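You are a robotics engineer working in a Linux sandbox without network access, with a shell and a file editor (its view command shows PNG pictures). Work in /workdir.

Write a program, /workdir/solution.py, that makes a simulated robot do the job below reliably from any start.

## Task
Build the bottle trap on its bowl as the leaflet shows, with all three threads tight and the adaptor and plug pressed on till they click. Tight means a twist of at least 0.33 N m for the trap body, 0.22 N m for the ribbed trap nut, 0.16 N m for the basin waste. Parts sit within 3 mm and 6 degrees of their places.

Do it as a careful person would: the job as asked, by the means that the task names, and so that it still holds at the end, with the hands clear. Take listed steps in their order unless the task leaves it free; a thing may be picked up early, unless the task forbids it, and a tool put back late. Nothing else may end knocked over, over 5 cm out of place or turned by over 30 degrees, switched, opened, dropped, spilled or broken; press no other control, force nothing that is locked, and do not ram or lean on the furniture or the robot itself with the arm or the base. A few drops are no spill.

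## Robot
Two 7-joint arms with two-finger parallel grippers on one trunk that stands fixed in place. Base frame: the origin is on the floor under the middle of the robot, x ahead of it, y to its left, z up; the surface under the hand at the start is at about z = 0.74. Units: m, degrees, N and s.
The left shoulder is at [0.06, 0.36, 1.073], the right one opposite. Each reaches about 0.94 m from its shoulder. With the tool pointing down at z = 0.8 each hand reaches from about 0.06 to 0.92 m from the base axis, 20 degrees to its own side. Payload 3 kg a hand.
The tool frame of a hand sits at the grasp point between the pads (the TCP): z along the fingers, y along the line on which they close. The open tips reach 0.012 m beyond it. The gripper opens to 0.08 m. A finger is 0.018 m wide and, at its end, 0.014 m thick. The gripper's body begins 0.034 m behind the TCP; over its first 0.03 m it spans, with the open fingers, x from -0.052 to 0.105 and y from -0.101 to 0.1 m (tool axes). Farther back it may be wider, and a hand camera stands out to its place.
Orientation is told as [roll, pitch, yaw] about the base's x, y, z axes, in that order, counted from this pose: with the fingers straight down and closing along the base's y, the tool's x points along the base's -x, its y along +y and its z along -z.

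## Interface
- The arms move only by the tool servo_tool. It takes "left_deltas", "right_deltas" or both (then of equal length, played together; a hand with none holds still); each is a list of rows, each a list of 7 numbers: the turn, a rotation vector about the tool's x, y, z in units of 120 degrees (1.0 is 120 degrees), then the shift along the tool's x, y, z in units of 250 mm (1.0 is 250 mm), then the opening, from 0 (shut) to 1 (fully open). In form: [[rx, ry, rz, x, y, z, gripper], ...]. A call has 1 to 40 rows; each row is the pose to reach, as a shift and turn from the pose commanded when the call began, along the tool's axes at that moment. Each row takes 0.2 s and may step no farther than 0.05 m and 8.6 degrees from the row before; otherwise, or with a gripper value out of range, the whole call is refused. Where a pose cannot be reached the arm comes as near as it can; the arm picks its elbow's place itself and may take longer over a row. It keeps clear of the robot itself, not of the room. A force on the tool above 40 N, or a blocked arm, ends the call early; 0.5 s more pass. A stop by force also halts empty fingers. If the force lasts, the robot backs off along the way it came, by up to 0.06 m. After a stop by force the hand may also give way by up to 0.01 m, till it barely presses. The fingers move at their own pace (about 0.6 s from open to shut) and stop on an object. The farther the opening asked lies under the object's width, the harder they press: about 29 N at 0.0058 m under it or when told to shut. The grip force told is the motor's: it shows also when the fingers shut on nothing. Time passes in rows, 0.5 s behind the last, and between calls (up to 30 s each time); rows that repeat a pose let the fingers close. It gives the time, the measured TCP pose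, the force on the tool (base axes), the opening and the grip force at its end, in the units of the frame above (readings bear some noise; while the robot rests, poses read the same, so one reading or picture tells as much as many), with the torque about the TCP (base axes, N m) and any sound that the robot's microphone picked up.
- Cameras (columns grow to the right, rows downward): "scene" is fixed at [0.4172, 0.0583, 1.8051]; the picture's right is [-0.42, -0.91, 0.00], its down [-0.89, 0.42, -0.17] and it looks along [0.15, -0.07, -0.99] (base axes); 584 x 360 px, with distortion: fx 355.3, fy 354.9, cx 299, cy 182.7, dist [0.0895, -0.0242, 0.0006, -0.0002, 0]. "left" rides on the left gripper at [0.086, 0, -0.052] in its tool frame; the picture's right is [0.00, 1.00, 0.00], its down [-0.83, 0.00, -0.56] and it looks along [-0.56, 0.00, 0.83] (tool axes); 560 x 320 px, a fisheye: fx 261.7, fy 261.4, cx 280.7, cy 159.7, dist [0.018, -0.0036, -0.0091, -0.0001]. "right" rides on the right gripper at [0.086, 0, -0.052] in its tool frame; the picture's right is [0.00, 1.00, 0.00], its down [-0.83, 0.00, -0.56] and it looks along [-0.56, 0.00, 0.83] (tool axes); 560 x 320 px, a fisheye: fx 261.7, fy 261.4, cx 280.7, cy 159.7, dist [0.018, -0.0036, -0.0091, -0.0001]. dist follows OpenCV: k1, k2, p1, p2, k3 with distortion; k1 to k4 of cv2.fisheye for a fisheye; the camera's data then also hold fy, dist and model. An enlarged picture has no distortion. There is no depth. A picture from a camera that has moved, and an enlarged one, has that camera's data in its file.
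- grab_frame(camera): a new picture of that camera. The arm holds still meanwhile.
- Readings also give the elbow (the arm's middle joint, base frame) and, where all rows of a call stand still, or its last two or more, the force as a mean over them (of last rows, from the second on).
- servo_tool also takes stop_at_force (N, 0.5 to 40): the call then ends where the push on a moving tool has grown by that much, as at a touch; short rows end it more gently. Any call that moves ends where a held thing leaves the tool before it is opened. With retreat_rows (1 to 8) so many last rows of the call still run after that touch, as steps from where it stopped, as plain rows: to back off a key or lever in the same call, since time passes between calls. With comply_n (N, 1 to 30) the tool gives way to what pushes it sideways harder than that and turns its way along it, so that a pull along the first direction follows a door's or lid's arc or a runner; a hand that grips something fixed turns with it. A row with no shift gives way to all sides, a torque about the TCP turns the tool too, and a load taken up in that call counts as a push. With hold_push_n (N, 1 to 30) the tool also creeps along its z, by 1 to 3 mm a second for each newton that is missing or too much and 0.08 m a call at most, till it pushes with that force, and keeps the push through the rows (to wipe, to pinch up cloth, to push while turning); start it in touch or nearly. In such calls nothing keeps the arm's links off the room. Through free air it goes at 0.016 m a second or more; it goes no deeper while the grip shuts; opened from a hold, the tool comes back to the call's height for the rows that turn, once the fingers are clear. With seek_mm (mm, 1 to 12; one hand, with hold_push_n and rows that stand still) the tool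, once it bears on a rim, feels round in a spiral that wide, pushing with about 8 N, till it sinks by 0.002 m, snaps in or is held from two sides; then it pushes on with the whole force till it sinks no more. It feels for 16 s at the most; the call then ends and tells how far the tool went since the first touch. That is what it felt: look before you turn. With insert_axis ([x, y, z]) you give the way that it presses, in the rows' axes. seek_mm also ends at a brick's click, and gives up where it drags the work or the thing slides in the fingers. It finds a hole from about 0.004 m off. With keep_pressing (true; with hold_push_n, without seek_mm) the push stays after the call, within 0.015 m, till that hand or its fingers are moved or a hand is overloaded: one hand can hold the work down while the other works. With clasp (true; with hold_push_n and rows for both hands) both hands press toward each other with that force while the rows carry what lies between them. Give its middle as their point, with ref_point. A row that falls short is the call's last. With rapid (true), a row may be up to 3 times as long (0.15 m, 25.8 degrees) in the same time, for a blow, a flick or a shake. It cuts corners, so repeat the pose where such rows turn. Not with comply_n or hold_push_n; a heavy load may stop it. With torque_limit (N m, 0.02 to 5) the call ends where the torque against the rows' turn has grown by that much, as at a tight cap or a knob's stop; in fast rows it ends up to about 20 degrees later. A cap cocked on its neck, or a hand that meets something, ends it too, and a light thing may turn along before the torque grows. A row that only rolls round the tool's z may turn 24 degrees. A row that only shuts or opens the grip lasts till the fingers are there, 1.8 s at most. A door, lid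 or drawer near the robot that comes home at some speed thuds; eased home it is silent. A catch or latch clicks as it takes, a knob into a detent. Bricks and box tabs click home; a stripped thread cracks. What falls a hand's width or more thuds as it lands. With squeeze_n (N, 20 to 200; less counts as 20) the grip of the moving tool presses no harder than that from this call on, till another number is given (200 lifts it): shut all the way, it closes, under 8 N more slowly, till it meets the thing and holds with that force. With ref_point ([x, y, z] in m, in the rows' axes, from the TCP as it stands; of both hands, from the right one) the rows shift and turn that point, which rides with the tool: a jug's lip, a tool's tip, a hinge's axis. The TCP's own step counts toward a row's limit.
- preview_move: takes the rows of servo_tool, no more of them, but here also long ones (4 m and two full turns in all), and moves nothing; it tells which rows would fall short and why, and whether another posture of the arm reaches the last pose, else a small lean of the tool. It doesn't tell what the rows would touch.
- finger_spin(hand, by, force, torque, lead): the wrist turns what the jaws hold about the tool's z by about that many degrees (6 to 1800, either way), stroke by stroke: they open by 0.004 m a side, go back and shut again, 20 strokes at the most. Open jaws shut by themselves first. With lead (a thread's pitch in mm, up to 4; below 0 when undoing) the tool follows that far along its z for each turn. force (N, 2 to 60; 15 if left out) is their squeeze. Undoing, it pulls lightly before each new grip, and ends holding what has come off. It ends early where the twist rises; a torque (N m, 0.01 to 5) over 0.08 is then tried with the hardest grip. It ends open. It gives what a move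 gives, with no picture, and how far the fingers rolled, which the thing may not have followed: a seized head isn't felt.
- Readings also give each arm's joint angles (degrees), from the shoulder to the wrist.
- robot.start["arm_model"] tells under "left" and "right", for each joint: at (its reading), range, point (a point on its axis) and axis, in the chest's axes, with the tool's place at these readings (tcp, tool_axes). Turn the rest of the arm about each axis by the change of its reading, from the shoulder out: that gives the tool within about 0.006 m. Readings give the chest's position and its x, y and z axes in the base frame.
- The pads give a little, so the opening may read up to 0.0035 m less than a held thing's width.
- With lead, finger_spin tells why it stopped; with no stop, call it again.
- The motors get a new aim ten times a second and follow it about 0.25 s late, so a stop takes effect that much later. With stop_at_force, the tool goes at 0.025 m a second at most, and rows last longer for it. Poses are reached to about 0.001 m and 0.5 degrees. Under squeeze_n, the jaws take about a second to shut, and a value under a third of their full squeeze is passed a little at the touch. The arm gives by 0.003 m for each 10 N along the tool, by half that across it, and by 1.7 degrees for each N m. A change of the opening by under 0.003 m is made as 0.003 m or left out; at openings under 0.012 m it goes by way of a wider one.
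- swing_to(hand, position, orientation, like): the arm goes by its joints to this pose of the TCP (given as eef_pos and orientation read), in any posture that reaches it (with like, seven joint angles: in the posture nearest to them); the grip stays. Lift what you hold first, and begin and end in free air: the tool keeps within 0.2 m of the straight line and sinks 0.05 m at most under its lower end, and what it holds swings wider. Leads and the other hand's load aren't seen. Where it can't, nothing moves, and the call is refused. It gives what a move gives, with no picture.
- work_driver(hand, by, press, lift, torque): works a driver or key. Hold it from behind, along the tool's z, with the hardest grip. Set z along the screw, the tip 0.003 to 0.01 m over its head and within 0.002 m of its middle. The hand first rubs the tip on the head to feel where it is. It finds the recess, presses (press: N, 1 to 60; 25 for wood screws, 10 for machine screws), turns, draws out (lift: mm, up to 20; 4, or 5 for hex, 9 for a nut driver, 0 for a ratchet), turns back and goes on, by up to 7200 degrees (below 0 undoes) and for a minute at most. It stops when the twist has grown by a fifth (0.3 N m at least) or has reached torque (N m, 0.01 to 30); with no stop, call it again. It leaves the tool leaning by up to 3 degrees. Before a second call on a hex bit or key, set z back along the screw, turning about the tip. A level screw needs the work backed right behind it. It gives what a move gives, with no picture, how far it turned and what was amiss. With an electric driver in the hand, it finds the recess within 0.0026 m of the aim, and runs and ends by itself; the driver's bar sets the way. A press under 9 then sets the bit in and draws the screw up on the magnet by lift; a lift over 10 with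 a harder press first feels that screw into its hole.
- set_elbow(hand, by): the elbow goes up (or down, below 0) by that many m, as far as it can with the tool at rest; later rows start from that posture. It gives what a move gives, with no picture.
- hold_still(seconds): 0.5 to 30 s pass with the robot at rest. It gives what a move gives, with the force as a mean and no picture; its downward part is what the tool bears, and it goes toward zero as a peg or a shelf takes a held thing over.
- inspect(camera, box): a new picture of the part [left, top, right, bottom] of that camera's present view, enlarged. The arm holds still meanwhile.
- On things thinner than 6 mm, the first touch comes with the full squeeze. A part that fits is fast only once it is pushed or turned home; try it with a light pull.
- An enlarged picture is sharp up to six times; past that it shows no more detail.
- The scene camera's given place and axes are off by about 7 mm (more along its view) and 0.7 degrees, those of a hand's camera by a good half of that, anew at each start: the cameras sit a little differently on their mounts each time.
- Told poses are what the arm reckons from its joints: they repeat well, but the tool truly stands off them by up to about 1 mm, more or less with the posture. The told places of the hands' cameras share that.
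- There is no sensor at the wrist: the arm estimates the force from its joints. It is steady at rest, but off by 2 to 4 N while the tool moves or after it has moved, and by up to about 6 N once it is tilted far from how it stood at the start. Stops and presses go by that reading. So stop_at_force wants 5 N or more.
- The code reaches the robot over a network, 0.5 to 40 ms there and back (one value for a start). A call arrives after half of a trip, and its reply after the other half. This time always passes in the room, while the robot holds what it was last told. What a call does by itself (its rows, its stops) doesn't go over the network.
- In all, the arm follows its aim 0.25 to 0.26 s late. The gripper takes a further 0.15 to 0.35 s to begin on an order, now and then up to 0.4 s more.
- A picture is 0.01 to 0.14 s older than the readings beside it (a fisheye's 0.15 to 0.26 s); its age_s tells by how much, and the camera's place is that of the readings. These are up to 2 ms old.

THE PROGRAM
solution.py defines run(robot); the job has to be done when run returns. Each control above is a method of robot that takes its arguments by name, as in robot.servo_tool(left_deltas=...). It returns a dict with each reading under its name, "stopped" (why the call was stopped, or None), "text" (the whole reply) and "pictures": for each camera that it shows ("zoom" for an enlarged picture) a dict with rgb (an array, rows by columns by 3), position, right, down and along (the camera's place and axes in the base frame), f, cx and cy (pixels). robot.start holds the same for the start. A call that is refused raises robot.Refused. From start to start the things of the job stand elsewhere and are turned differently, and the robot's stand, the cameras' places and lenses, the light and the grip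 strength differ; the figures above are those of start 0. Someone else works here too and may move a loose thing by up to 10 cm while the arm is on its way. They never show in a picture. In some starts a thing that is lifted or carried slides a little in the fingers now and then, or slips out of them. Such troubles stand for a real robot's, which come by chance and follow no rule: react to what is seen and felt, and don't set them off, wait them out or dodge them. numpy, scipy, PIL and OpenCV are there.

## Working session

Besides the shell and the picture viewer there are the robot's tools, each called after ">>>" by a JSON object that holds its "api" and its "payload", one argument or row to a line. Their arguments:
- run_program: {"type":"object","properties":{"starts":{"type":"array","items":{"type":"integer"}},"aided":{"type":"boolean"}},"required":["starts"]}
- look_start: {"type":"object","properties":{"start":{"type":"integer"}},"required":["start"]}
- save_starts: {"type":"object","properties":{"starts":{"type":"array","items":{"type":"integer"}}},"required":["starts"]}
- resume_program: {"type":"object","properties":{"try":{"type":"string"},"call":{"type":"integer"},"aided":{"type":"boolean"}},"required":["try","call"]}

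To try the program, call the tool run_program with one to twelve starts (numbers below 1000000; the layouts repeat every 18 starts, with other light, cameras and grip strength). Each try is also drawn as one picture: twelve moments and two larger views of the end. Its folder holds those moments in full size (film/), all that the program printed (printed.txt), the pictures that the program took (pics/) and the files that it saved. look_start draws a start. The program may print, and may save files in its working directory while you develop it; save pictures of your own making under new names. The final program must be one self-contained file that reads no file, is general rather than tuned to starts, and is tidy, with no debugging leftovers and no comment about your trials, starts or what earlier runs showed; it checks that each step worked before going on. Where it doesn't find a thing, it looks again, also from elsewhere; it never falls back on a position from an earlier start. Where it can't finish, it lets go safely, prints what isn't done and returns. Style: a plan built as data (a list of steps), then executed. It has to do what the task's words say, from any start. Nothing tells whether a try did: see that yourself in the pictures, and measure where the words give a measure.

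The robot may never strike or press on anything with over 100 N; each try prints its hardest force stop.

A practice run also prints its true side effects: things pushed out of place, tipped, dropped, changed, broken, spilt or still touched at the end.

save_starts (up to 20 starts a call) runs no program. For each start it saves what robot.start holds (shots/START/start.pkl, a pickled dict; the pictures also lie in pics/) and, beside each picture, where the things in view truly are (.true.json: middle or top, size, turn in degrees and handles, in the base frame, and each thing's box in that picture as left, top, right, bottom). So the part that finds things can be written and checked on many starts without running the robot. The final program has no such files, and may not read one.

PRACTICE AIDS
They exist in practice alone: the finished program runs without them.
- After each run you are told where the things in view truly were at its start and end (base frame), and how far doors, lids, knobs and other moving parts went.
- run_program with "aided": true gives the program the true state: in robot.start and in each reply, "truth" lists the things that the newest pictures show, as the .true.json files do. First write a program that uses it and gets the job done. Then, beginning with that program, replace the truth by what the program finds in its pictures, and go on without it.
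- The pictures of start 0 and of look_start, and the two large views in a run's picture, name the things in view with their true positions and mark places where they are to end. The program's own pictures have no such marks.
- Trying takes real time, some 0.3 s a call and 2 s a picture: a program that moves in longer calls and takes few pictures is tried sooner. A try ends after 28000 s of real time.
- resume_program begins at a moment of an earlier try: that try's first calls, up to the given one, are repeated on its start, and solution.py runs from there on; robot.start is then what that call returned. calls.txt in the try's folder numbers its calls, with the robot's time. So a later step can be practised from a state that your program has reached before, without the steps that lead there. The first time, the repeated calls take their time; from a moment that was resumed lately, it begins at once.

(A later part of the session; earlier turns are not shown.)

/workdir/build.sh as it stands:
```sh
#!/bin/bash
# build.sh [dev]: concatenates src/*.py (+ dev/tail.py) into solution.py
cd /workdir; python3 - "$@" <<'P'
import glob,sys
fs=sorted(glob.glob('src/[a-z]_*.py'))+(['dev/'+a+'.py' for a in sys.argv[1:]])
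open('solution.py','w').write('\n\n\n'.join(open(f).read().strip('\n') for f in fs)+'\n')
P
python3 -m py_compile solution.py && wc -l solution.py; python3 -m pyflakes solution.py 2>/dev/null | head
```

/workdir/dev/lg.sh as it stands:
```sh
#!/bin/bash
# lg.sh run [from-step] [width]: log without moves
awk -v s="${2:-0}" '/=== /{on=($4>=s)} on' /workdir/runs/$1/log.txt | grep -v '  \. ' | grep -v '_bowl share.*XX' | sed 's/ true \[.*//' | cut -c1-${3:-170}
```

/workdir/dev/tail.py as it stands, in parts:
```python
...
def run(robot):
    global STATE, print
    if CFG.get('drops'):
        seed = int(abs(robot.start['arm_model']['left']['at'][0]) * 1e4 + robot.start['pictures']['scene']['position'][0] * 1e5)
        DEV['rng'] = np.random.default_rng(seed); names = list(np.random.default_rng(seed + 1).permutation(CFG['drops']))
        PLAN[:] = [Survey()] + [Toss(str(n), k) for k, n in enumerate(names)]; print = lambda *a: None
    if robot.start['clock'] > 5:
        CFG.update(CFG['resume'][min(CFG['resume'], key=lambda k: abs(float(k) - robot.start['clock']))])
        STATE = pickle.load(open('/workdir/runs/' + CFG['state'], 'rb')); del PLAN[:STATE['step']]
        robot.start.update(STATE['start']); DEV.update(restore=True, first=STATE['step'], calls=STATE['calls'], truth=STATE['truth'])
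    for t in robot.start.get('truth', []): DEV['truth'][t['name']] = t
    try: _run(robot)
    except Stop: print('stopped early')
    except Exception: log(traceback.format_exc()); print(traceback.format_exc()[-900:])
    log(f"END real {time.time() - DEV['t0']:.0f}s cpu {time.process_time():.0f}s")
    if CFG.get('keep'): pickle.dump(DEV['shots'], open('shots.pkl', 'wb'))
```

>>> {"api": "run_program", "payload": {
  "starts": [336,337,338,339,340,341,342,343,344,345,346,347],
  "aided": true
}}

```text
start 336: the program crashed; ended at 0 s after 0 calls; force stops 0; side effects: none; picture: runs/051_start336/film.png
truly, at the start (base frame, m): bowl seal middle [0.573, 0.25, 0.763], turned -90.0 degrees; dip tube middle [0.761, -0.104, 0.776], turned 124.0 degrees; inlet pipe middle [0.673, 0.115, 0.796], turned 100.0 degrees; cone seal middle [0.573, -0.15, 0.763], turned -90.0 degrees; slip ring middle [0.743, 0.15, 0.763], turned -90.0 degrees; trap body middle [0.706, -0.302, 0.778], turned -65.0 degrees; ribbed trap nut middle [0.808, 0.121, 0.758], turned 88.0 degrees; waste adaptor middle [0.508, -0.297, 0.77], turned 79.0 degrees; basin waste middle [0.726, 0.382, 0.776], turned 12.0 degrees; click plug middle [0.737, 0.272, 0.769], turned 119.0 degrees; trap bowl middle [0.683, 0.0, 0.778], turned -90.0 degrees; bottle trap board middle [0.648, 0.0, 0.759], turned -90.0 degrees
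truly, at the end (base frame, m): bowl seal middle [0.573, 0.25, 0.763], turned -90.0 degrees; dip tube middle [0.761, -0.104, 0.776], turned 124.0 degrees; inlet pipe middle [0.673, 0.115, 0.796], turned 100.0 degrees; cone seal middle [0.573, -0.15, 0.763], turned -90.0 degrees; slip ring middle [0.743, 0.15, 0.763], turned -90.0 degrees; trap body middle [0.706, -0.302, 0.778], turned -65.0 degrees; ribbed trap nut middle [0.808, 0.121, 0.758], turned 88.0 degrees; waste adaptor middle [0.508, -0.297, 0.77], turned 79.0 degrees; basin waste middle [0.726, 0.382, 0.776], turned 12.0 degrees; click plug middle [0.737, 0.272, 0.769], turned 119.0 degrees; trap bowl middle [0.683, 0.0, 0.778], turned -90.0 degrees; bottle trap board middle [0.648, 0.0, 0.759], turned -90.0 degrees
Traceback (most recent call last):
  File "solution.py", line 1947, in run
    try: _run(robot)
         ~~~~^^^^^^^
  File "solution.py", line 1804, in run
    step.do(fitter)
    ~~~~~~~^^^^^^^^
  File "solution.py", line 1890, in run_step
    log(f"=== {number} {self} (try {fitter.setbacks}) real {time.time() - DEV['t0']:.0f}s cpu {time.process_time():.0f}s")
    ~~~^^^^^^^^^^^^^^^^^^^^^^^^^^^^^^^^^^^^^^^^^^^^^^^^^^^^^^^^^^^^^^^^^^^^^^^^^^^^^^^^^^^^^^^^^^^^^^^^^^^^^^^^^^^^^^^^^^^
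  File "solution.py", line 1829, in log
    LOG = LOG or open('log.txt', 'w'); print(f"[{DEV['calls']} {DEV['clock']:.0f}s]", *a, file=LOG, flush=True)
                                       ~~~~~^^^^^^^^^^^^^^^^^^^^^^^^^^^^^^^^^^^^^^^^^^^^^^^^^^^^^^^^^^^^^^^^^^^
TypeError: run.<locals>.<lambda>() got an unexpected keyword argument 'file'

During handling of the above exception, another exception occurred:

Traceback (most recent call last):
  File "solution.py", line 1949, in run
    except Exception: log(traceback.format_exc()); print(traceback.format_exc()[-900:])
                      ~~~^^^^^^^^^^^^^^^^^^^^^^^^
  File "solution.py", line 1829, in log
    LOG = LOG or open('log.txt', 'w'); print(f"[{DEV['calls']} {DEV['clock']:.0f}s]", *a, file=LOG, flush=True)
                                       ~~~~~^^^^^^^^^^^^^^^^^^^^^^^^^^^^^^^^^^^^^^^^^^^^^^^^^^^^^^^^^^^^^^^^^^^
TypeError: run.<locals>.<lambda>() got an unexpected keyword argument 'file'

start 337: the program crashed; ended at 0 s after 0 calls; force stops 0; side effects: none; picture: runs/051_start337/film.png
truly, at the start (base frame, m): bowl seal middle [0.423, 0.15, 0.763], turned -90.0 degrees; dip tube middle [0.58, -0.171, 0.776], turned -158.0 degrees; inlet pipe middle [0.473, 0.058, 0.796], turned -23.0 degrees; cone seal middle [0.423, -0.25, 0.763], turned -90.0 degrees; slip ring middle [0.593, 0.05, 0.763], turned -90.0 degrees; trap body middle [0.469, -0.424, 0.778], turned 147.0 degrees; ribbed trap nut middle [0.415, -0.149, 0.762], turned -102.0 degrees; waste adaptor middle [0.602, -0.329, 0.77], turned 78.0 degrees; basin waste middle [0.596, 0.239, 0.776], turned 85.0 degrees; click plug middle [0.539, 0.136, 0.769], turned 144.0 degrees; bottle trap leaflet middle [0.764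, -0.207, 0.873], turned -88.0 degrees; trap bowl middle [0.533, -0.1, 0.778], turned -90.0 degrees; bottle trap board middle [0.498, -0.1, 0.759], turned -90.0 degrees
truly, at the end (base frame, m): bowl seal middle [0.423, 0.15, 0.763], turned -90.0 degrees; dip tube middle [0.58, -0.171, 0.776], turned -158.0 degrees; inlet pipe middle [0.473, 0.058, 0.796], turned -23.0 degrees; cone seal middle [0.423, -0.25, 0.763], turned -90.0 degrees; slip ring middle [0.593, 0.05, 0.763], turned -90.0 degrees; trap body middle [0.469, -0.424, 0.778], turned 147.0 degrees; ribbed trap nut middle [0.415, -0.149, 0.762], turned -102.0 degrees; waste adaptor middle [0.602, -0.329, 0.77], turned 78.0 degrees; basin waste middle [0.596, 0.239, 0.776], turned 85.0 degrees; click plug middle [0.539, 0.136, 0.769], turned 144.0 degrees; bottle trap leaflet middle [0.764, -0.207, 0.873], turned -88.0 degrees; trap bowl middle [0.533, -0.1, 0.778], turned -90.0 degrees; bottle trap board middle [0.498, -0.1, 0.759], turned -90.0 degrees
Traceback (most recent call last):
  File "solution.py", line 1947, in run
    try: _run(robot)
         ~~~~^^^^^^^
  File "solution.py", line 1804, in run
    step.do(fitter)
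    ~~~~~~~^^^^^^^^
  File "solution.py", line 1890, in run_step
    log(f"=== {number} {self} (try {fitter.setbacks}) real {time.time() - DEV['t0']:.0f}s cpu {time.process_time():.0f}s")
    ~~~^^^^^^^^^^^^^^^^^^^^^^^^^^^^^^^^^^^^^^^^^^^^^^^^^^^^^^^^^^^^^^^^^^^^^^^^^^^^^^^^^^^^^^^^^^^^^^^^^^^^^^^^^^^^^^^^^^^
  File "solution.py", line 1829, in log
    LOG = LOG or open('log.txt', 'w'); print(f"[{DEV['calls']} {DEV['clock']:.0f}s]", *a, file=LOG, flush=True)
                                       ~~~~~^^^^^^^^^^^^^^^^^^^^^^^^^^^^^^^^^^^^^^^^^^^^^^^^^^^^^^^^^^^^^^^^^^^
TypeError: run.<locals>.<lambda>() got an unexpected keyword argument 'file'

During handling of the above exception, another exception occurred:

Traceback (most recent call last):
  File "solution.py", line 1949, in run
    except Exception: log(traceback.format_exc()); print(traceback.format_exc()[-900:])
                      ~~~^^^^^^^^^^^^^^^^^^^^^^^^
  File "solution.py", line 1829, in log
    LOG = LOG or open('log.txt', 'w'); print(f"[{DEV['calls']} {DEV['clock']:.0f}s]", *a, file=LOG, flush=True)
                                       ~~~~~^^^^^^^^^^^^^^^^^^^^^^^^^^^^^^^^^^^^^^^^^^^^^^^^^^^^^^^^^^^^^^^^^^^
TypeError: run.<locals>.<lambda>() got an unexpected keyword argument 'file'

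start 338: the program crashed; ended at 0 s after 0 calls; force stops 0; side effects: none; picture: runs/051_start338/film.png
truly, at the start (base frame, m): bowl seal middle [0.473, 0.15, 0.763], turned -90.0 degrees; dip tube middle [0.486, -0.176, 0.776], turned 95.0 degrees; inlet pipe middle [0.606, -0.034, 0.796], turned -78.0 degrees; cone seal middle [0.473, -0.25, 0.763], turned -90.0 degrees; slip ring middle [0.643, 0.05, 0.763], turned -90.0 degrees; trap body middle [0.513, -0.334, 0.778], turned -167.0 degrees; ribbed trap nut middle [0.663, -0.143, 0.762], turned -27.0 degrees; waste adaptor middle [0.553, -0.429, 0.77], turned -80.0 degrees; basin waste middle [0.619, 0.129, 0.776], turned 69.0 degrees; click plug middle [0.481, 0.243, 0.769], turned 113.0 degrees; trap bowl middle [0.583, -0.1, 0.778], turned -90.0 degrees; bottle trap board middle [0.548, -0.1, 0.759], turned -90.0 degrees; bottle trap leaflet middle [0.846, -0.085, 0.873], turned -91.0 degrees
truly, at the end (base frame, m): bowl seal middle [0.473, 0.15, 0.763], turned -90.0 degrees; dip tube middle [0.486, -0.176, 0.776], turned 95.0 degrees; inlet pipe middle [0.606, -0.034, 0.796], turned -78.0 degrees; cone seal middle [0.473, -0.25, 0.763], turned -90.0 degrees; slip ring middle [0.643, 0.05, 0.763], turned -90.0 degrees; trap body middle [0.513, -0.334, 0.778], turned -167.0 degrees; ribbed trap nut middle [0.663, -0.143, 0.762], turned -27.0 degrees; waste adaptor middle [0.553, -0.429, 0.77], turned -80.0 degrees; basin waste middle [0.619, 0.129, 0.776], turned 69.0 degrees; click plug middle [0.481, 0.243, 0.769], turned 113.0 degrees; trap bowl middle [0.583, -0.1, 0.778], turned -90.0 degrees; bottle trap board middle [0.548, -0.1, 0.759], turned -90.0 degrees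; bottle trap leaflet middle [0.846, -0.085, 0.873], turned -91.0 degrees
Traceback (most recent call last):
  File "solution.py", line 1947, in run
    try: _run(robot)
         ~~~~^^^^^^^
  File "solution.py", line 1804, in run
    step.do(fitter)
    ~~~~~~~^^^^^^^^
  File "solution.py", line 1890, in run_step
    log(f"=== {number} {self} (try {fitter.setbacks}) real {time.time() - DEV['t0']:.0f}s cpu {time.process_time():.0f}s")
    ~~~^^^^^^^^^^^^^^^^^^^^^^^^^^^^^^^^^^^^^^^^^^^^^^^^^^^^^^^^^^^^^^^^^^^^^^^^^^^^^^^^^^^^^^^^^^^^^^^^^^^^^^^^^^^^^^^^^^^
  File "solution.py", line 1829, in log
    LOG = LOG or open('log.txt', 'w'); print(f"[{DEV['calls']} {DEV['clock']:.0f}s]", *a, file=LOG, flush=True)
                                       ~~~~~^^^^^^^^^^^^^^^^^^^^^^^^^^^^^^^^^^^^^^^^^^^^^^^^^^^^^^^^^^^^^^^^^^^
TypeError: run.<locals>.<lambda>() got an unexpected keyword argument 'file'

During handling of the above exception, another exception occurred:

Traceback (most recent call last):
  File "solution.py", line 1949, in run
    except Exception: log(traceback.format_exc()); print(traceback.format_exc()[-900:])
                      ~~~^^^^^^^^^^^^^^^^^^^^^^^^
  File "solution.py", line 1829, in log
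    LOG = LOG or open('log.txt', 'w'); print(f"[{DEV['calls']} {DEV['clock']:.0f}s]", *a, file=LOG, flush=True)
                                       ~~~~~^^^^^^^^^^^^^^^^^^^^^^^^^^^^^^^^^^^^^^^^^^^^^^^^^^^^^^^^^^^^^^^^^^^
TypeError: run.<locals>.<lambda>() got an unexpected keyword argument 'file'

start 339: the program crashed; ended at 0 s after 0 calls; force stops 0; side effects: none; picture: runs/051_start339/film.png
truly, at the start (base frame, m): bowl seal middle [0.573, 0.25, 0.763], turned -90.0 degrees; dip tube middle [0.527, 0.083, 0.776], turned 106.0 degrees; inlet pipe middle [0.599, 0.091, 0.796], turned 85.0 degrees; cone seal middle [0.573, -0.15, 0.763], turned -90.0 degrees; slip ring middle [0.743, 0.15, 0.763], turned -90.0 degrees; trap body middle [0.67, -0.317, 0.778], turned 58.0 degrees; ribbed trap nut middle [0.679, -0.085, 0.762], turned -177.0 degrees; waste adaptor middle [0.569, -0.334, 0.77], turned -53.0 degrees; basin waste middle [0.538, 0.371, 0.776], turned -133.0 degrees; click plug middle [0.761, 0.282, 0.769], turned 153.0 degrees; trap bowl middle [0.683, 0.0, 0.778], turned -90.0 degrees; bottle trap board middle [0.648, 0.0, 0.759], turned -90.0 degrees
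truly, at the end (base frame, m): bowl seal middle [0.573, 0.25, 0.763], turned -90.0 degrees; dip tube middle [0.527, 0.083, 0.776], turned 106.0 degrees; inlet pipe middle [0.599, 0.091, 0.796], turned 85.0 degrees; cone seal middle [0.573, -0.15, 0.763], turned -90.0 degrees; slip ring middle [0.743, 0.15, 0.763], turned -90.0 degrees; trap body middle [0.67, -0.317, 0.778], turned 58.0 degrees; ribbed trap nut middle [0.679, -0.085, 0.762], turned -177.0 degrees; waste adaptor middle [0.569, -0.334, 0.77], turned -53.0 degrees; basin waste middle [0.538, 0.371, 0.776], turned -133.0 degrees; click plug middle [0.761, 0.282, 0.769], turned 153.0 degrees; trap bowl middle [0.683, 0.0, 0.778], turned -90.0 degrees; bottle trap board middle [0.648, 0.0, 0.759], turned -90.0 degrees
Traceback (most recent call last):
  File "solution.py", line 1947, in run
    try: _run(robot)
         ~~~~^^^^^^^
  File "solution.py", line 1804, in run
    step.do(fitter)
    ~~~~~~~^^^^^^^^
  File "solution.py", line 1890, in run_step
    log(f"=== {number} {self} (try {fitter.setbacks}) real {time.time() - DEV['t0']:.0f}s cpu {time.process_time():.0f}s")
    ~~~^^^^^^^^^^^^^^^^^^^^^^^^^^^^^^^^^^^^^^^^^^^^^^^^^^^^^^^^^^^^^^^^^^^^^^^^^^^^^^^^^^^^^^^^^^^^^^^^^^^^^^^^^^^^^^^^^^^
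  File "solution.py", line 1829, in log
    LOG = LOG or open('log.txt', 'w'); print(f"[{DEV['calls']} {DEV['clock']:.0f}s]", *a, file=LOG, flush=True)
                                       ~~~~~^^^^^^^^^^^^^^^^^^^^^^^^^^^^^^^^^^^^^^^^^^^^^^^^^^^^^^^^^^^^^^^^^^^
TypeError: run.<locals>.<lambda>() got an unexpected keyword argument 'file'

During handling of the above exception, another exception occurred:

Traceback (most recent call last):
  File "solution.py", line 1949, in run
    except Exception: log(traceback.format_exc()); print(traceback.format_exc()[-900:])
                      ~~~^^^^^^^^^^^^^^^^^^^^^^^^
  File "solution.py", line 1829, in log
    LOG = LOG or open('log.txt', 'w'); print(f"[{DEV['calls']} {DEV['clock']:.0f}s]", *a, file=LOG, flush=True)
                                       ~~~~~^^^^^^^^^^^^^^^^^^^^^^^^^^^^^^^^^^^^^^^^^^^^^^^^^^^^^^^^^^^^^^^^^^^
TypeError: run.<locals>.<lambda>() got an unexpected keyword argument 'file'

start 340: the program crashed; ended at 0 s after 0 calls; force stops 0; side effects: none; picture: runs/051_start340/film.png
truly, at the start (base frame, m): bowl seal middle [0.623, 0.2, 0.763], turned -90.0 degrees; dip tube middle [0.584, 0.124, 0.776], turned -104.0 degrees; inlet pipe middle [0.659, -0.018, 0.796], turned -99.0 degrees; cone seal middle [0.623, -0.2, 0.763], turned -90.0 degrees; slip ring middle [0.793, 0.1, 0.763], turned -90.0 degrees; trap body middle [0.723, -0.298, 0.778], turned 36.0 degrees; ribbed trap nut middle [0.585, -0.13, 0.762], turned 84.0 degrees; waste adaptor middle [0.592, -0.356, 0.77], turned -45.0 degrees; basin waste middle [0.638, 0.323, 0.776], turned -7.0 degrees; click plug middle [0.783, 0.315, 0.769], turned -74.0 degrees; trap bowl middle [0.733, -0.05, 0.778],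 turned -90.0 degrees; bottle trap board middle [0.698, -0.05, 0.759], turned -90.0 degrees
truly, at the end (base frame, m): bowl seal middle [0.623, 0.2, 0.763], turned -90.0 degrees; dip tube middle [0.584, 0.124, 0.776], turned -104.0 degrees; inlet pipe middle [0.659, -0.018, 0.796], turned -99.0 degrees; cone seal middle [0.623, -0.2, 0.763], turned -90.0 degrees; slip ring middle [0.793, 0.1, 0.763], turned -90.0 degrees; trap body middle [0.723, -0.298, 0.778], turned 36.0 degrees; ribbed trap nut middle [0.585, -0.13, 0.762], turned 84.0 degrees; waste adaptor middle [0.592, -0.356, 0.77], turned -45.0 degrees; basin waste middle [0.638, 0.323, 0.776], turned -7.0 degrees; click plug middle [0.783, 0.315, 0.769], turned -74.0 degrees; trap bowl middle [0.733, -0.05, 0.778], turned -90.0 degrees; bottle trap board middle [0.698, -0.05, 0.759], turned -90.0 degrees
Traceback (most recent call last):
  File "solution.py", line 1947, in run
    try: _run(robot)
         ~~~~^^^^^^^
  File "solution.py", line 1804, in run
    step.do(fitter)
    ~~~~~~~^^^^^^^^
  File "solution.py", line 1890, in run_step
    log(f"=== {number} {self} (try {fitter.setbacks}) real {time.time() - DEV['t0']:.0f}s cpu {time.process_time():.0f}s")
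    ~~~^^^^^^^^^^^^^^^^^^^^^^^^^^^^^^^^^^^^^^^^^^^^^^^^^^^^^^^^^^^^^^^^^^^^^^^^^^^^^^^^^^^^^^^^^^^^^^^^^^^^^^^^^^^^^^^^^^^
  File "solution.py", line 1829, in log
    LOG = LOG or open('log.txt', 'w'); print(f"[{DEV['calls']} {DEV['clock']:.0f}s]", *a, file=LOG, flush=True)
                                       ~~~~~^^^^^^^^^^^^^^^^^^^^^^^^^^^^^^^^^^^^^^^^^^^^^^^^^^^^^^^^^^^^^^^^^^^
TypeError: run.<locals>.<lambda>() got an unexpected keyword argument 'file'

During handling of the above exception, another exception occurred:

Traceback (most recent call last):
  File "solution.py", line 1949, in run
    except Exception: log(traceback.format_exc()); print(traceback.format_exc()[-900:])
                      ~~~^^^^^^^^^^^^^^^^^^^^^^^^
  File "solution.py", line 1829, in log
    LOG = LOG or open('log.txt', 'w'); print(f"[{DEV['calls']} {DEV['clock']:.0f}s]", *a, file=LOG, flush=True)
                                       ~~~~~^^^^^^^^^^^^^^^^^^^^^^^^^^^^^^^^^^^^^^^^^^^^^^^^^^^^^^^^^^^^^^^^^^^
TypeError: run.<locals>.<lambda>() got an unexpected keyword argument 'file'

start 341: the program crashed; ended at 0 s after 0 calls; force stops 0; side effects: none; picture: runs/051_start341/film.png
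truly, at the start (base frame, m): bowl seal middle [0.423, 0.3, 0.763], turned -90.0 degrees; dip tube middle [0.584, -0.022, 0.776], turned 43.0 degrees; inlet pipe middle [0.52, 0.235, 0.796], turned 47.0 degrees; cone seal middle [0.423, -0.1, 0.763], turned -90.0 degrees; slip ring middle [0.593, 0.2, 0.763], turned -90.0 degrees; trap body middle [0.487, -0.221, 0.778], turned 49.0 degrees; ribbed trap nut middle [0.352, 0.078, 0.762], turned -37.0 degrees; waste adaptor middle [0.365, -0.215, 0.77], turned -170.0 degrees; basin waste middle [0.613, 0.289, 0.776], turned -172.0 degrees; click plug middle [0.557, 0.416, 0.769], turned -36.0 degrees; trap bowl middle [0.533, 0.05, 0.778], turned -90.0 degrees; bottle trap board middle [0.498, 0.05, 0.759], turned -90.0 degrees; bottle trap leaflet middle [0.789, 0.153, 0.873], turned -92.0 degrees
truly, at the end (base frame, m): bowl seal middle [0.423, 0.3, 0.763], turned -90.0 degrees; dip tube middle [0.584, -0.022, 0.776], turned 43.0 degrees; inlet pipe middle [0.52, 0.235, 0.796], turned 47.0 degrees; cone seal middle [0.423, -0.1, 0.763], turned -90.0 degrees; slip ring middle [0.593, 0.2, 0.763], turned -90.0 degrees; trap body middle [0.487, -0.221, 0.778], turned 49.0 degrees; ribbed trap nut middle [0.352, 0.078, 0.762], turned -37.0 degrees; waste adaptor middle [0.365, -0.215, 0.77], turned -170.0 degrees; basin waste middle [0.613, 0.289, 0.776], turned -172.0 degrees; click plug middle [0.557, 0.416, 0.769], turned -36.0 degrees; trap bowl middle [0.533, 0.05, 0.778], turned -90.0 degrees; bottle trap board middle [0.498, 0.05, 0.759], turned -90.0 degrees; bottle trap leaflet middle [0.789, 0.153, 0.873], turned -92.0 degrees
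Traceback (most recent call last):
  File "solution.py", line 1947, in run
    try: _run(robot)
         ~~~~^^^^^^^
  File "solution.py", line 1804, in run
    step.do(fitter)
    ~~~~~~~^^^^^^^^
  File "solution.py", line 1890, in run_step
    log(f"=== {number} {self} (try {fitter.setbacks}) real {time.time() - DEV['t0']:.0f}s cpu {time.process_time():.0f}s")
    ~~~^^^^^^^^^^^^^^^^^^^^^^^^^^^^^^^^^^^^^^^^^^^^^^^^^^^^^^^^^^^^^^^^^^^^^^^^^^^^^^^^^^^^^^^^^^^^^^^^^^^^^^^^^^^^^^^^^^^
  File "solution.py", line 1829, in log
    LOG = LOG or open('log.txt', 'w'); print(f"[{DEV['calls']} {DEV['clock']:.0f}s]", *a, file=LOG, flush=True)
                                       ~~~~~^^^^^^^^^^^^^^^^^^^^^^^^^^^^^^^^^^^^^^^^^^^^^^^^^^^^^^^^^^^^^^^^^^^
TypeError: run.<locals>.<lambda>() got an unexpected keyword argument 'file'

During handling of the above exception, another exception occurred:

Traceback (most recent call last):
  File "solution.py", line 1949, in run
    except Exception: log(traceback.format_exc()); print(traceback.format_exc()[-900:])
                      ~~~^^^^^^^^^^^^^^^^^^^^^^^^
  File "solution.py", line 1829, in log
    LOG = LOG or open('log.txt', 'w'); print(f"[{DEV['calls']} {DEV['clock']:.0f}s]", *a, file=LOG, flush=True)
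                                       ~~~~~^^^^^^^^^^^^^^^^^^^^^^^^^^^^^^^^^^^^^^^^^^^^^^^^^^^^^^^^^^^^^^^^^^^
TypeError: run.<locals>.<lambda>() got an unexpected keyword argument 'file'

start 342: the program crashed; ended at 0 s after 0 calls; force stops 0; side effects: none; picture: runs/051_start342/film.png
truly, at the start (base frame, m): bowl seal middle [0.573, 0.25, 0.763], turned -90.0 degrees; dip tube middle [0.592, -0.042, 0.776], turned -77.0 degrees; inlet pipe middle [0.672, 0.113, 0.796], turned -77.0 degrees; cone seal middle [0.573, -0.15, 0.763], turned -90.0 degrees; slip ring middle [0.743, 0.15, 0.763], turned -90.0 degrees; trap body middle [0.637, -0.354, 0.778], turned -26.0 degrees; ribbed trap nut middle [0.769, -0.125, 0.762], turned -84.0 degrees; waste adaptor middle [0.654, -0.247, 0.77], turned 133.0 degrees; basin waste middle [0.753, 0.272, 0.776], turned -96.0 degrees; click plug middle [0.551, 0.383, 0.769], turned 106.0 degrees; trap bowl middle [0.683, 0.0, 0.778], turned -90.0 degrees; bottle trap board middle [0.648, 0.0, 0.759], turned -90.0 degrees; bottle trap leaflet middle [0.936, -0.086, 0.873], turned -93.0 degrees
truly, at the end (base frame, m): bowl seal middle [0.573, 0.25, 0.763], turned -90.0 degrees; dip tube middle [0.592, -0.042, 0.776], turned -77.0 degrees; inlet pipe middle [0.672, 0.113, 0.796], turned -77.0 degrees; cone seal middle [0.573, -0.15, 0.763], turned -90.0 degrees; slip ring middle [0.743, 0.15, 0.763], turned -90.0 degrees; trap body middle [0.637, -0.354, 0.778], turned -26.0 degrees; ribbed trap nut middle [0.769, -0.125, 0.762], turned -84.0 degrees; waste adaptor middle [0.654, -0.247, 0.77], turned 133.0 degrees; basin waste middle [0.753, 0.272, 0.776], turned -96.0 degrees; click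 plug middle [0.551, 0.383, 0.769], turned 106.0 degrees; trap bowl middle [0.683, 0.0, 0.778], turned -90.0 degrees; bottle trap board middle [0.648, 0.0, 0.759], turned -90.0 degrees; bottle trap leaflet middle [0.936, -0.086, 0.873], turned -93.0 degrees
Traceback (most recent call last):
  File "solution.py", line 1947, in run
    try: _run(robot)
         ~~~~^^^^^^^
  File "solution.py", line 1804, in run
    step.do(fitter)
    ~~~~~~~^^^^^^^^
  File "solution.py", line 1890, in run_step
    log(f"=== {number} {self} (try {fitter.setbacks}) real {time.time() - DEV['t0']:.0f}s cpu {time.process_time():.0f}s")
    ~~~^^^^^^^^^^^^^^^^^^^^^^^^^^^^^^^^^^^^^^^^^^^^^^^^^^^^^^^^^^^^^^^^^^^^^^^^^^^^^^^^^^^^^^^^^^^^^^^^^^^^^^^^^^^^^^^^^^^
  File "solution.py", line 1829, in log
    LOG = LOG or open('log.txt', 'w'); print(f"[{DEV['calls']} {DEV['clock']:.0f}s]", *a, file=LOG, flush=True)
                                       ~~~~~^^^^^^^^^^^^^^^^^^^^^^^^^^^^^^^^^^^^^^^^^^^^^^^^^^^^^^^^^^^^^^^^^^^
TypeError: run.<locals>.<lambda>() got an unexpected keyword argument 'file'

During handling of the above exception, another exception occurred:

Traceback (most recent call last):
  File "solution.py", line 1949, in run
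    except Exception: log(traceback.format_exc()); print(traceback.format_exc()[-900:])
                      ~~~^^^^^^^^^^^^^^^^^^^^^^^^
  File "solution.py", line 1829, in log
    LOG = LOG or open('log.txt', 'w'); print(f"[{DEV['calls']} {DEV['clock']:.0f}s]", *a, file=LOG, flush=True)
                                       ~~~~~^^^^^^^^^^^^^^^^^^^^^^^^^^^^^^^^^^^^^^^^^^^^^^^^^^^^^^^^^^^^^^^^^^^
TypeError: run.<locals>.<lambda>() got an unexpected keyword argument 'file'

start 343: the program crashed; ended at 0 s after 0 calls; force stops 0; side effects: none; picture: runs/051_start343/film.png
truly, at the start (base frame, m): bowl seal middle [0.523, 0.2, 0.763], turned -90.0 degrees; dip tube middle [0.492, -0.069, 0.776], turned -79.0 degrees; inlet pipe middle [0.572, 0.093, 0.796], turned -134.0 degrees; cone seal middle [0.523, -0.2, 0.763], turned -90.0 degrees; slip ring middle [0.693, 0.1, 0.763], turned -90.0 degrees; trap body middle [0.704, -0.328, 0.778], turned 29.0 degrees; ribbed trap nut middle [0.6, -0.152, 0.762], turned -174.0 degrees; waste adaptor middle [0.453, -0.276, 0.77], turned 93.0 degrees; basin waste middle [0.653, 0.178, 0.776], turned 174.0 degrees; click plug middle [0.563, 0.393, 0.757], turned -34.0 degrees; trap bowl middle [0.633, -0.05, 0.778], turned -90.0 degrees; bottle trap board middle [0.598, -0.05, 0.759], turned -90.0 degrees; bottle trap leaflet middle [0.881, -0.017, 0.873], turned -91.0 degrees
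truly, at the end (base frame, m): bowl seal middle [0.523, 0.2, 0.763], turned -90.0 degrees; dip tube middle [0.492, -0.069, 0.776], turned -79.0 degrees; inlet pipe middle [0.572, 0.093, 0.796], turned -134.0 degrees; cone seal middle [0.523, -0.2, 0.763], turned -90.0 degrees; slip ring middle [0.693, 0.1, 0.763], turned -90.0 degrees; trap body middle [0.704, -0.328, 0.778], turned 29.0 degrees; ribbed trap nut middle [0.6, -0.152, 0.762], turned -174.0 degrees; waste adaptor middle [0.453, -0.276, 0.77], turned 93.0 degrees; basin waste middle [0.653, 0.178, 0.776], turned 174.0 degrees; click plug middle [0.563, 0.393, 0.757], turned -34.0 degrees; trap bowl middle [0.633, -0.05, 0.778], turned -90.0 degrees; bottle trap board middle [0.598, -0.05, 0.759], turned -90.0 degrees; bottle trap leaflet middle [0.881, -0.017, 0.873], turned -91.0 degrees
Traceback (most recent call last):
  File "solution.py", line 1947, in run
    try: _run(robot)
         ~~~~^^^^^^^
  File "solution.py", line 1804, in run
    step.do(fitter)
    ~~~~~~~^^^^^^^^
  File "solution.py", line 1890, in run_step
    log(f"=== {number} {self} (try {fitter.setbacks}) real {time.time() - DEV['t0']:.0f}s cpu {time.process_time():.0f}s")
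    ~~~^^^^^^^^^^^^^^^^^^^^^^^^^^^^^^^^^^^^^^^^^^^^^^^^^^^^^^^^^^^^^^^^^^^^^^^^^^^^^^^^^^^^^^^^^^^^^^^^^^^^^^^^^^^^^^^^^^^
  File "solution.py", line 1829, in log
    LOG = LOG or open('log.txt', 'w'); print(f"[{DEV['calls']} {DEV['clock']:.0f}s]", *a, file=LOG, flush=True)
                                       ~~~~~^^^^^^^^^^^^^^^^^^^^^^^^^^^^^^^^^^^^^^^^^^^^^^^^^^^^^^^^^^^^^^^^^^^
TypeError: run.<locals>.<lambda>() got an unexpected keyword argument 'file'

During handling of the above exception, another exception occurred:

Traceback (most recent call last):
  File "solution.py", line 1949, in run
    except Exception: log(traceback.format_exc()); print(traceback.format_exc()[-900:])
                      ~~~^^^^^^^^^^^^^^^^^^^^^^^^
  File "solution.py", line 1829, in log
    LOG = LOG or open('log.txt', 'w'); print(f"[{DEV['calls']} {DEV['clock']:.0f}s]", *a, file=LOG, flush=True)
                                       ~~~~~^^^^^^^^^^^^^^^^^^^^^^^^^^^^^^^^^^^^^^^^^^^^^^^^^^^^^^^^^^^^^^^^^^^
TypeError: run.<locals>.<lambda>() got an unexpected keyword argument 'file'

start 344: the program crashed; ended at 0 s after 0 calls; force stops 0; side effects: none; picture: runs/051_start344/film.png
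truly, at the start (base frame, m): bowl seal middle [0.473, 0.2, 0.763], turned -90.0 degrees; dip tube middle [0.462, -0.021, 0.776], turned -166.0 degrees; inlet pipe middle [0.517, 0.087, 0.796], turned 90.0 degrees; cone seal middle [0.473, -0.2, 0.763], turned -90.0 degrees; slip ring middle [0.643, 0.1, 0.763], turned -90.0 degrees; trap body middle [0.661, -0.301, 0.778], turned 67.0 degrees; ribbed trap nut middle [0.671, -0.035, 0.762], turned 147.0 degrees; waste adaptor middle [0.484, -0.385, 0.77], turned 130.0 degrees; basin waste middle [0.595, 0.188, 0.776], turned -179.0 degrees; click plug middle [0.646, 0.264, 0.769], turned -3.0 degrees; trap bowl middle [0.583, -0.05, 0.778], turned -90.0 degrees; bottle trap board middle [0.548, -0.05, 0.759], turned -90.0 degrees; bottle trap leaflet middle [0.852, 0.039, 0.873], turned -91.0 degrees
truly, at the end (base frame, m): bowl seal middle [0.473, 0.2, 0.763], turned -90.0 degrees; dip tube middle [0.462, -0.021, 0.776], turned -166.0 degrees; inlet pipe middle [0.517, 0.087, 0.796], turned 90.0 degrees; cone seal middle [0.473, -0.2, 0.763], turned -90.0 degrees; slip ring middle [0.643, 0.1, 0.763], turned -90.0 degrees; trap body middle [0.661, -0.301, 0.778], turned 67.0 degrees; ribbed trap nut middle [0.671, -0.035, 0.762], turned 147.0 degrees; waste adaptor middle [0.484, -0.385, 0.77], turned 130.0 degrees; basin waste middle [0.595, 0.188, 0.776], turned -179.0 degrees; click plug middle [0.646, 0.264, 0.769], turned -3.0 degrees; trap bowl middle [0.583, -0.05, 0.778], turned -90.0 degrees; bottle trap board middle [0.548, -0.05, 0.759], turned -90.0 degrees; bottle trap leaflet middle [0.852, 0.039, 0.873], turned -91.0 degrees
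Traceback (most recent call last):
  File "solution.py", line 1947, in run
    try: _run(robot)
         ~~~~^^^^^^^
  File "solution.py", line 1804, in run
    step.do(fitter)
    ~~~~~~~^^^^^^^^
  File "solution.py", line 1890, in run_step
    log(f"=== {number} {self} (try {fitter.setbacks}) real {time.time() - DEV['t0']:.0f}s cpu {time.process_time():.0f}s")
    ~~~^^^^^^^^^^^^^^^^^^^^^^^^^^^^^^^^^^^^^^^^^^^^^^^^^^^^^^^^^^^^^^^^^^^^^^^^^^^^^^^^^^^^^^^^^^^^^^^^^^^^^^^^^^^^^^^^^^^
  File "solution.py", line 1829, in log
    LOG = LOG or open('log.txt', 'w'); print(f"[{DEV['calls']} {DEV['clock']:.0f}s]", *a, file=LOG, flush=True)
                                       ~~~~~^^^^^^^^^^^^^^^^^^^^^^^^^^^^^^^^^^^^^^^^^^^^^^^^^^^^^^^^^^^^^^^^^^^
TypeError: run.<locals>.<lambda>() got an unexpected keyword argument 'file'

During handling of the above exception, another exception occurred:

Traceback (most recent call last):
  File "solution.py", line 1949, in run
    except Exception: log(traceback.format_exc()); print(traceback.format_exc()[-900:])
                      ~~~^^^^^^^^^^^^^^^^^^^^^^^^
  File "solution.py", line 1829, in log
    LOG = LOG or open('log.txt', 'w'); print(f"[{DEV['calls']} {DEV['clock']:.0f}s]", *a, file=LOG, flush=True)
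                                       ~~~~~^^^^^^^^^^^^^^^^^^^^^^^^^^^^^^^^^^^^^^^^^^^^^^^^^^^^^^^^^^^^^^^^^^^
TypeError: run.<locals>.<lambda>() got an unexpected keyword argument 'file'

start 345: the program crashed; ended at 0 s after 0 calls; force stops 0; side effects: none; picture: runs/051_start345/film.png
truly, at the start (base frame, m): bowl seal middle [0.423, 0.25, 0.763], turned -90.0 degrees; dip tube middle [0.742, 0.227, 0.764], turned 178.0 degrees; inlet pipe middle [0.473, -0.024, 0.796], turned 98.0 degrees; cone seal middle [0.423, -0.15, 0.763], turned -90.0 degrees; slip ring middle [0.593, 0.15, 0.763], turned -90.0 degrees; trap body middle [0.365, -0.301, 0.777], turned -22.0 degrees; ribbed trap nut middle [0.439, 0.072, 0.762], turned 99.0 degrees; waste adaptor middle [0.618, -0.257, 0.77], turned 87.0 degrees; basin waste middle [0.595, 0.363, 0.776], turned 53.0 degrees; click plug middle [0.424, 0.377, 0.769], turned -117.0 degrees; trap bowl middle [0.533, 0.0, 0.778], turned -90.0 degrees; bottle trap board middle [0.498, 0.0, 0.759], turned -90.0 degrees; bottle trap leaflet middle [0.792, -0.026, 0.873], turned -88.0 degrees
truly, at the end (base frame, m): bowl seal middle [0.423, 0.25, 0.763], turned -90.0 degrees; dip tube middle [0.742, 0.227, 0.764], turned 178.0 degrees; inlet pipe middle [0.473, -0.024, 0.796], turned 98.0 degrees; cone seal middle [0.423, -0.15, 0.763], turned -90.0 degrees; slip ring middle [0.593, 0.15, 0.763], turned -90.0 degrees; trap body middle [0.365, -0.301, 0.777], turned -22.0 degrees; ribbed trap nut middle [0.439, 0.072, 0.762], turned 99.0 degrees; waste adaptor middle [0.618, -0.257, 0.77], turned 87.0 degrees; basin waste middle [0.595, 0.363, 0.776], turned 53.0 degrees; click plug middle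 [0.424, 0.377, 0.769], turned -117.0 degrees; trap bowl middle [0.533, 0.0, 0.778], turned -90.0 degrees; bottle trap board middle [0.498, 0.0, 0.759], turned -90.0 degrees; bottle trap leaflet middle [0.792, -0.026, 0.873], turned -88.0 degrees
Traceback (most recent call last):
  File "solution.py", line 1947, in run
    try: _run(robot)
         ~~~~^^^^^^^
  File "solution.py", line 1804, in run
    step.do(fitter)
    ~~~~~~~^^^^^^^^
  File "solution.py", line 1890, in run_step
    log(f"=== {number} {self} (try {fitter.setbacks}) real {time.time() - DEV['t0']:.0f}s cpu {time.process_time():.0f}s")
    ~~~^^^^^^^^^^^^^^^^^^^^^^^^^^^^^^^^^^^^^^^^^^^^^^^^^^^^^^^^^^^^^^^^^^^^^^^^^^^^^^^^^^^^^^^^^^^^^^^^^^^^^^^^^^^^^^^^^^^
  File "solution.py", line 1829, in log
    LOG = LOG or open('log.txt', 'w'); print(f"[{DEV['calls']} {DEV['clock']:.0f}s]", *a, file=LOG, flush=True)
                                       ~~~~~^^^^^^^^^^^^^^^^^^^^^^^^^^^^^^^^^^^^^^^^^^^^^^^^^^^^^^^^^^^^^^^^^^^
TypeError: run.<locals>.<lambda>() got an unexpected keyword argument 'file'

During handling of the above exception, another exception occurred:

Traceback (most recent call last):
  File "solution.py", line 1949, in run
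    except Exception: log(traceback.format_exc()); print(traceback.format_exc()[-900:])
                      ~~~^^^^^^^^^^^^^^^^^^^^^^^^
  File "solution.py", line 1829, in log
    LOG = LOG or open('log.txt', 'w'); print(f"[{DEV['calls']} {DEV['clock']:.0f}s]", *a, file=LOG, flush=True)
                                       ~~~~~^^^^^^^^^^^^^^^^^^^^^^^^^^^^^^^^^^^^^^^^^^^^^^^^^^^^^^^^^^^^^^^^^^^
TypeError: run.<locals>.<lambda>() got an unexpected keyword argument 'file'

start 346: the program crashed; ended at 0 s after 0 calls; force stops 0; side effects: none; picture: runs/051_start346/film.png
truly, at the start (base frame, m): bowl seal middle [0.423, 0.2, 0.763], turned -90.0 degrees; dip tube middle [0.385, -0.021, 0.776], turned -88.0 degrees; inlet pipe middle [0.498, 0.043, 0.796], turned 136.0 degrees; cone seal middle [0.423, -0.2, 0.763], turned -90.0 degrees; slip ring middle [0.593, 0.1, 0.763], turned -90.0 degrees; trap body middle [0.558, -0.349, 0.778], turned 77.0 degrees; ribbed trap nut middle [0.658, -0.097, 0.758], turned 126.0 degrees; waste adaptor middle [0.391, -0.373, 0.77], turned 61.0 degrees; basin waste middle [0.515, 0.179, 0.776], turned -105.0 degrees; click plug middle [0.551, 0.312, 0.769], turned 38.0 degrees; trap bowl middle [0.533, -0.05, 0.778], turned -90.0 degrees; bottle trap board middle [0.498, -0.05, 0.759], turned -90.0 degrees; bottle trap leaflet middle [0.8, -0.05, 0.873], turned -90.0 degrees
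truly, at the end (base frame, m): bowl seal middle [0.423, 0.2, 0.763], turned -90.0 degrees; dip tube middle [0.385, -0.021, 0.776], turned -88.0 degrees; inlet pipe middle [0.498, 0.043, 0.796], turned 136.0 degrees; cone seal middle [0.423, -0.2, 0.763], turned -90.0 degrees; slip ring middle [0.593, 0.1, 0.763], turned -90.0 degrees; trap body middle [0.558, -0.349, 0.778], turned 77.0 degrees; ribbed trap nut middle [0.658, -0.097, 0.758], turned 126.0 degrees; waste adaptor middle [0.391, -0.373, 0.77], turned 61.0 degrees; basin waste middle [0.515, 0.179, 0.776], turned -105.0 degrees; click plug middle [0.551, 0.312, 0.769], turned 38.0 degrees; trap bowl middle [0.533, -0.05, 0.778], turned -90.0 degrees; bottle trap board middle [0.498, -0.05, 0.759], turned -90.0 degrees; bottle trap leaflet middle [0.8, -0.05, 0.873], turned -90.0 degrees
Traceback (most recent call last):
  File "solution.py", line 1947, in run
    try: _run(robot)
         ~~~~^^^^^^^
  File "solution.py", line 1804, in run
    step.do(fitter)
    ~~~~~~~^^^^^^^^
  File "solution.py", line 1890, in run_step
    log(f"=== {number} {self} (try {fitter.setbacks}) real {time.time() - DEV['t0']:.0f}s cpu {time.process_time():.0f}s")
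    ~~~^^^^^^^^^^^^^^^^^^^^^^^^^^^^^^^^^^^^^^^^^^^^^^^^^^^^^^^^^^^^^^^^^^^^^^^^^^^^^^^^^^^^^^^^^^^^^^^^^^^^^^^^^^^^^^^^^^^
  File "solution.py", line 1829, in log
    LOG = LOG or open('log.txt', 'w'); print(f"[{DEV['calls']} {DEV['clock']:.0f}s]", *a, file=LOG, flush=True)
                                       ~~~~~^^^^^^^^^^^^^^^^^^^^^^^^^^^^^^^^^^^^^^^^^^^^^^^^^^^^^^^^^^^^^^^^^^^
TypeError: run.<locals>.<lambda>() got an unexpected keyword argument 'file'

During handling of the above exception, another exception occurred:

Traceback (most recent call last):
  File "solution.py", line 1949, in run
    except Exception: log(traceback.format_exc()); print(traceback.format_exc()[-900:])
                      ~~~^^^^^^^^^^^^^^^^^^^^^^^^
  File "solution.py", line 1829, in log
    LOG = LOG or open('log.txt', 'w'); print(f"[{DEV['calls']} {DEV['clock']:.0f}s]", *a, file=LOG, flush=True)
                                       ~~~~~^^^^^^^^^^^^^^^^^^^^^^^^^^^^^^^^^^^^^^^^^^^^^^^^^^^^^^^^^^^^^^^^^^^
TypeError: run.<locals>.<lambda>() got an unexpected keyword argument 'file'

start 347: the program crashed; ended at 0 s after 0 calls; force stops 0; side effects: none; picture: runs/051_start347/film.png
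truly, at the start (base frame, m): bowl seal middle [0.573, 0.2, 0.763], turned -90.0 degrees; dip tube middle [0.52, -0.131, 0.776], turned -25.0 degrees; inlet pipe middle [0.682, 0.079, 0.796], turned -37.0 degrees; cone seal middle [0.573, -0.2, 0.763], turned -90.0 degrees; slip ring middle [0.743, 0.1, 0.763], turned -90.0 degrees; trap body middle [0.602, -0.393, 0.778], turned -29.0 degrees; ribbed trap nut middle [0.762, -0.112, 0.762], turned 65.0 degrees; waste adaptor middle [0.604, -0.295, 0.77], turned -170.0 degrees; basin waste middle [0.54, 0.319, 0.776], turned 9.0 degrees; click plug middle [0.779, 0.217, 0.769], turned 149.0 degrees; trap bowl middle [0.683, -0.05, 0.778], turned -90.0 degrees; bottle trap board middle [0.648, -0.05, 0.759], turned -90.0 degrees
truly, at the end (base frame, m): bowl seal middle [0.573, 0.2, 0.763], turned -90.0 degrees; dip tube middle [0.52, -0.131, 0.776], turned -25.0 degrees; inlet pipe middle [0.682, 0.079, 0.796], turned -37.0 degrees; cone seal middle [0.573, -0.2, 0.763], turned -90.0 degrees; slip ring middle [0.743, 0.1, 0.763], turned -90.0 degrees; trap body middle [0.602, -0.393, 0.778], turned -29.0 degrees; ribbed trap nut middle [0.762, -0.112, 0.762], turned 65.0 degrees; waste adaptor middle [0.604, -0.295, 0.77], turned -170.0 degrees; basin waste middle [0.54, 0.319, 0.776], turned 9.0 degrees; click plug middle [0.779, 0.217, 0.769], turned 149.0 degrees; trap bowl middle [0.683, -0.05, 0.778], turned -90.0 degrees; bottle trap board middle [0.648, -0.05, 0.759], turned -90.0 degrees
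Traceback (most recent call last):
  File "solution.py", line 1947, in run
    try: _run(robot)
         ~~~~^^^^^^^
  File "solution.py", line 1804, in run
    step.do(fitter)
    ~~~~~~~^^^^^^^^
  File "solution.py", line 1890, in run_step
    log(f"=== {number} {self} (try {fitter.setbacks}) real {time.time() - DEV['t0']:.0f}s cpu {time.process_time():.0f}s")
    ~~~^^^^^^^^^^^^^^^^^^^^^^^^^^^^^^^^^^^^^^^^^^^^^^^^^^^^^^^^^^^^^^^^^^^^^^^^^^^^^^^^^^^^^^^^^^^^^^^^^^^^^^^^^^^^^^^^^^^
  File "solution.py", line 1829, in log
    LOG = LOG or open('log.txt', 'w'); print(f"[{DEV['calls']} {DEV['clock']:.0f}s]", *a, file=LOG, flush=True)
                                       ~~~~~^^^^^^^^^^^^^^^^^^^^^^^^^^^^^^^^^^^^^^^^^^^^^^^^^^^^^^^^^^^^^^^^^^^
TypeError: run.<locals>.<lambda>() got an unexpected keyword argument 'file'

During handling of the above exception, another exception occurred:

Traceback (most recent call last):
  File "solution.py", line 1949, in run
    except Exception: log(traceback.format_exc()); print(traceback.format_exc()[-900:])
                      ~~~^^^^^^^^^^^^^^^^^^^^^^^^
  File "solution.py", line 1829, in log
    LOG = LOG or open('log.txt', 'w'); print(f"[{DEV['calls']} {DEV['clock']:.0f}s]", *a, file=LOG, flush=True)
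                                       ~~~~~^^^^^^^^^^^^^^^^^^^^^^^^^^^^^^^^^^^^^^^^^^^^^^^^^^^^^^^^^^^^^^^^^^^
TypeError: run.<locals>.<lambda>() got an unexpected keyword argument 'file'
```

```bash
cd /workdir && sed -i 's/; print = lambda \*a: None/; print = lambda *a, **k: __import__("builtins").print(*a, **k) if k else None/' dev/tail.py && echo '{"mishaps":99,"keep":1,"resume":{},"drops":["body"]}' > dev/cfg.json; ./build.sh tail; rm -rf runs/051_*
```

```text
1951 solution.py
```

>>> {"api": "run_program", "payload": {
  "starts": [336],
  "aided": true
}}

```text
start 336: the program ran to its end; ended at 235 s after 86 calls; force stops 0; side effects: none; picture: runs/052_start336/film.png
truly, at the start (base frame, m): bowl seal middle [0.573, 0.25, 0.763], turned -90.0 degrees; dip tube middle [0.761, -0.104, 0.776], turned 124.0 degrees; inlet pipe middle [0.673, 0.115, 0.796], turned 100.0 degrees; cone seal middle [0.573, -0.15, 0.763], turned -90.0 degrees; slip ring middle [0.743, 0.15, 0.763], turned -90.0 degrees; trap body middle [0.706, -0.302, 0.778], turned -65.0 degrees; ribbed trap nut middle [0.808, 0.121, 0.758], turned 88.0 degrees; waste adaptor middle [0.508, -0.297, 0.77], turned 79.0 degrees; basin waste middle [0.726, 0.382, 0.776], turned 12.0 degrees; click plug middle [0.737, 0.272, 0.769], turned 119.0 degrees; trap bowl middle [0.683, 0.0, 0.778], turned -90.0 degrees; bottle trap board middle [0.648, 0.0, 0.759], turned -90.0 degrees
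truly, at the end (base frame, m): bowl seal middle [0.573, 0.25, 0.763], turned -90.0 degrees; dip tube middle [0.761, -0.104, 0.776], turned 124.0 degrees; inlet pipe middle [0.673, 0.115, 0.796], turned 100.0 degrees; cone seal middle [0.573, -0.15, 0.763], turned -90.0 degrees; slip ring middle [0.743, 0.15, 0.763], turned -90.0 degrees; trap body middle [0.621, -0.206, 0.79], turned -136.0 degrees; ribbed trap nut middle [0.808, 0.121, 0.758], turned 88.0 degrees; waste adaptor middle [0.508, -0.297, 0.77], turned 79.0 degrees; basin waste middle [0.726, 0.382, 0.776], turned 12.0 degrees; click plug middle [0.737, 0.272, 0.769], turned 120.0 degrees
truly, parts that move: bench leaf turns from 0 (shut) to 90 (open) degrees: -0 at the start, -0 to -0 on the way, -0 at the end
```

```bash
cd /workdir && dev/lg.sh $(ls runs | tail -1) 1 150 | head -50
```

```text
[54 147s] === 1 toss body 0 (try 0) real 203s cpu 38s
[54 147s] choose body seat   ('right', -30, 0, [0.5, -0.87, 0.0])
[58 162s] ov029_body share 0.79 moved [ 0.7 -0.4  0.4] err [ 0.3  0.6 -0.1] tilt 91/92
[64 174s] TOSSED body [ 674.2 -102.7  879.4]
[64 174s] MISHAP the trap body slipped out of the fingers
[64 174s] === 1 toss body 0 (try 1) real 234s cpu 39s
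[68 182s] hunt body x48 0.61 4s err [-0.2 -0.4 -1.7] tilt 91/91
[70 189s] ov030_body share 0.67 moved [-0.1 -0.1  0.7] err [-0.2 -0.5 -1.3] tilt 92/91
[70 189s] choose body seat   ('right', -30, 0, [1.0, -0.0, 0.0])
[73 198s] ov031_body share 0.83 moved [0.4 0.9 0.2] err [ 0.3  0.4 -0.7] tilt 91/91
[79 216s] ov032_body share 0.69 moved [ 0.4 -0.4 -2.4] err [-0.3 -0.2 -1.4] tilt 1/1
[79 216s] ov033_body share 0.62 moved [ 1.  -0.3 -1.4] err [ 0.  -0.3 -0.6] tilt 1/1
[84 223s] ov034_body share 0.65 moved [ 0.3 -0.1 -0.8] err [ 0.  -0.3 -0.8] tilt 0/0
[84 223s] RECOVERED body tries 1 calls 20
[86 235s] END real 321s cpu 48s
```

```bash
cd /workdir && echo '{"mishaps":99,"keep":1,"resume":{},"drops":["seal","dip","body","pipe","cone","slip","nut","adaptor","waste","plug"]}' > dev/cfg.json
```

```text
(no output)
```

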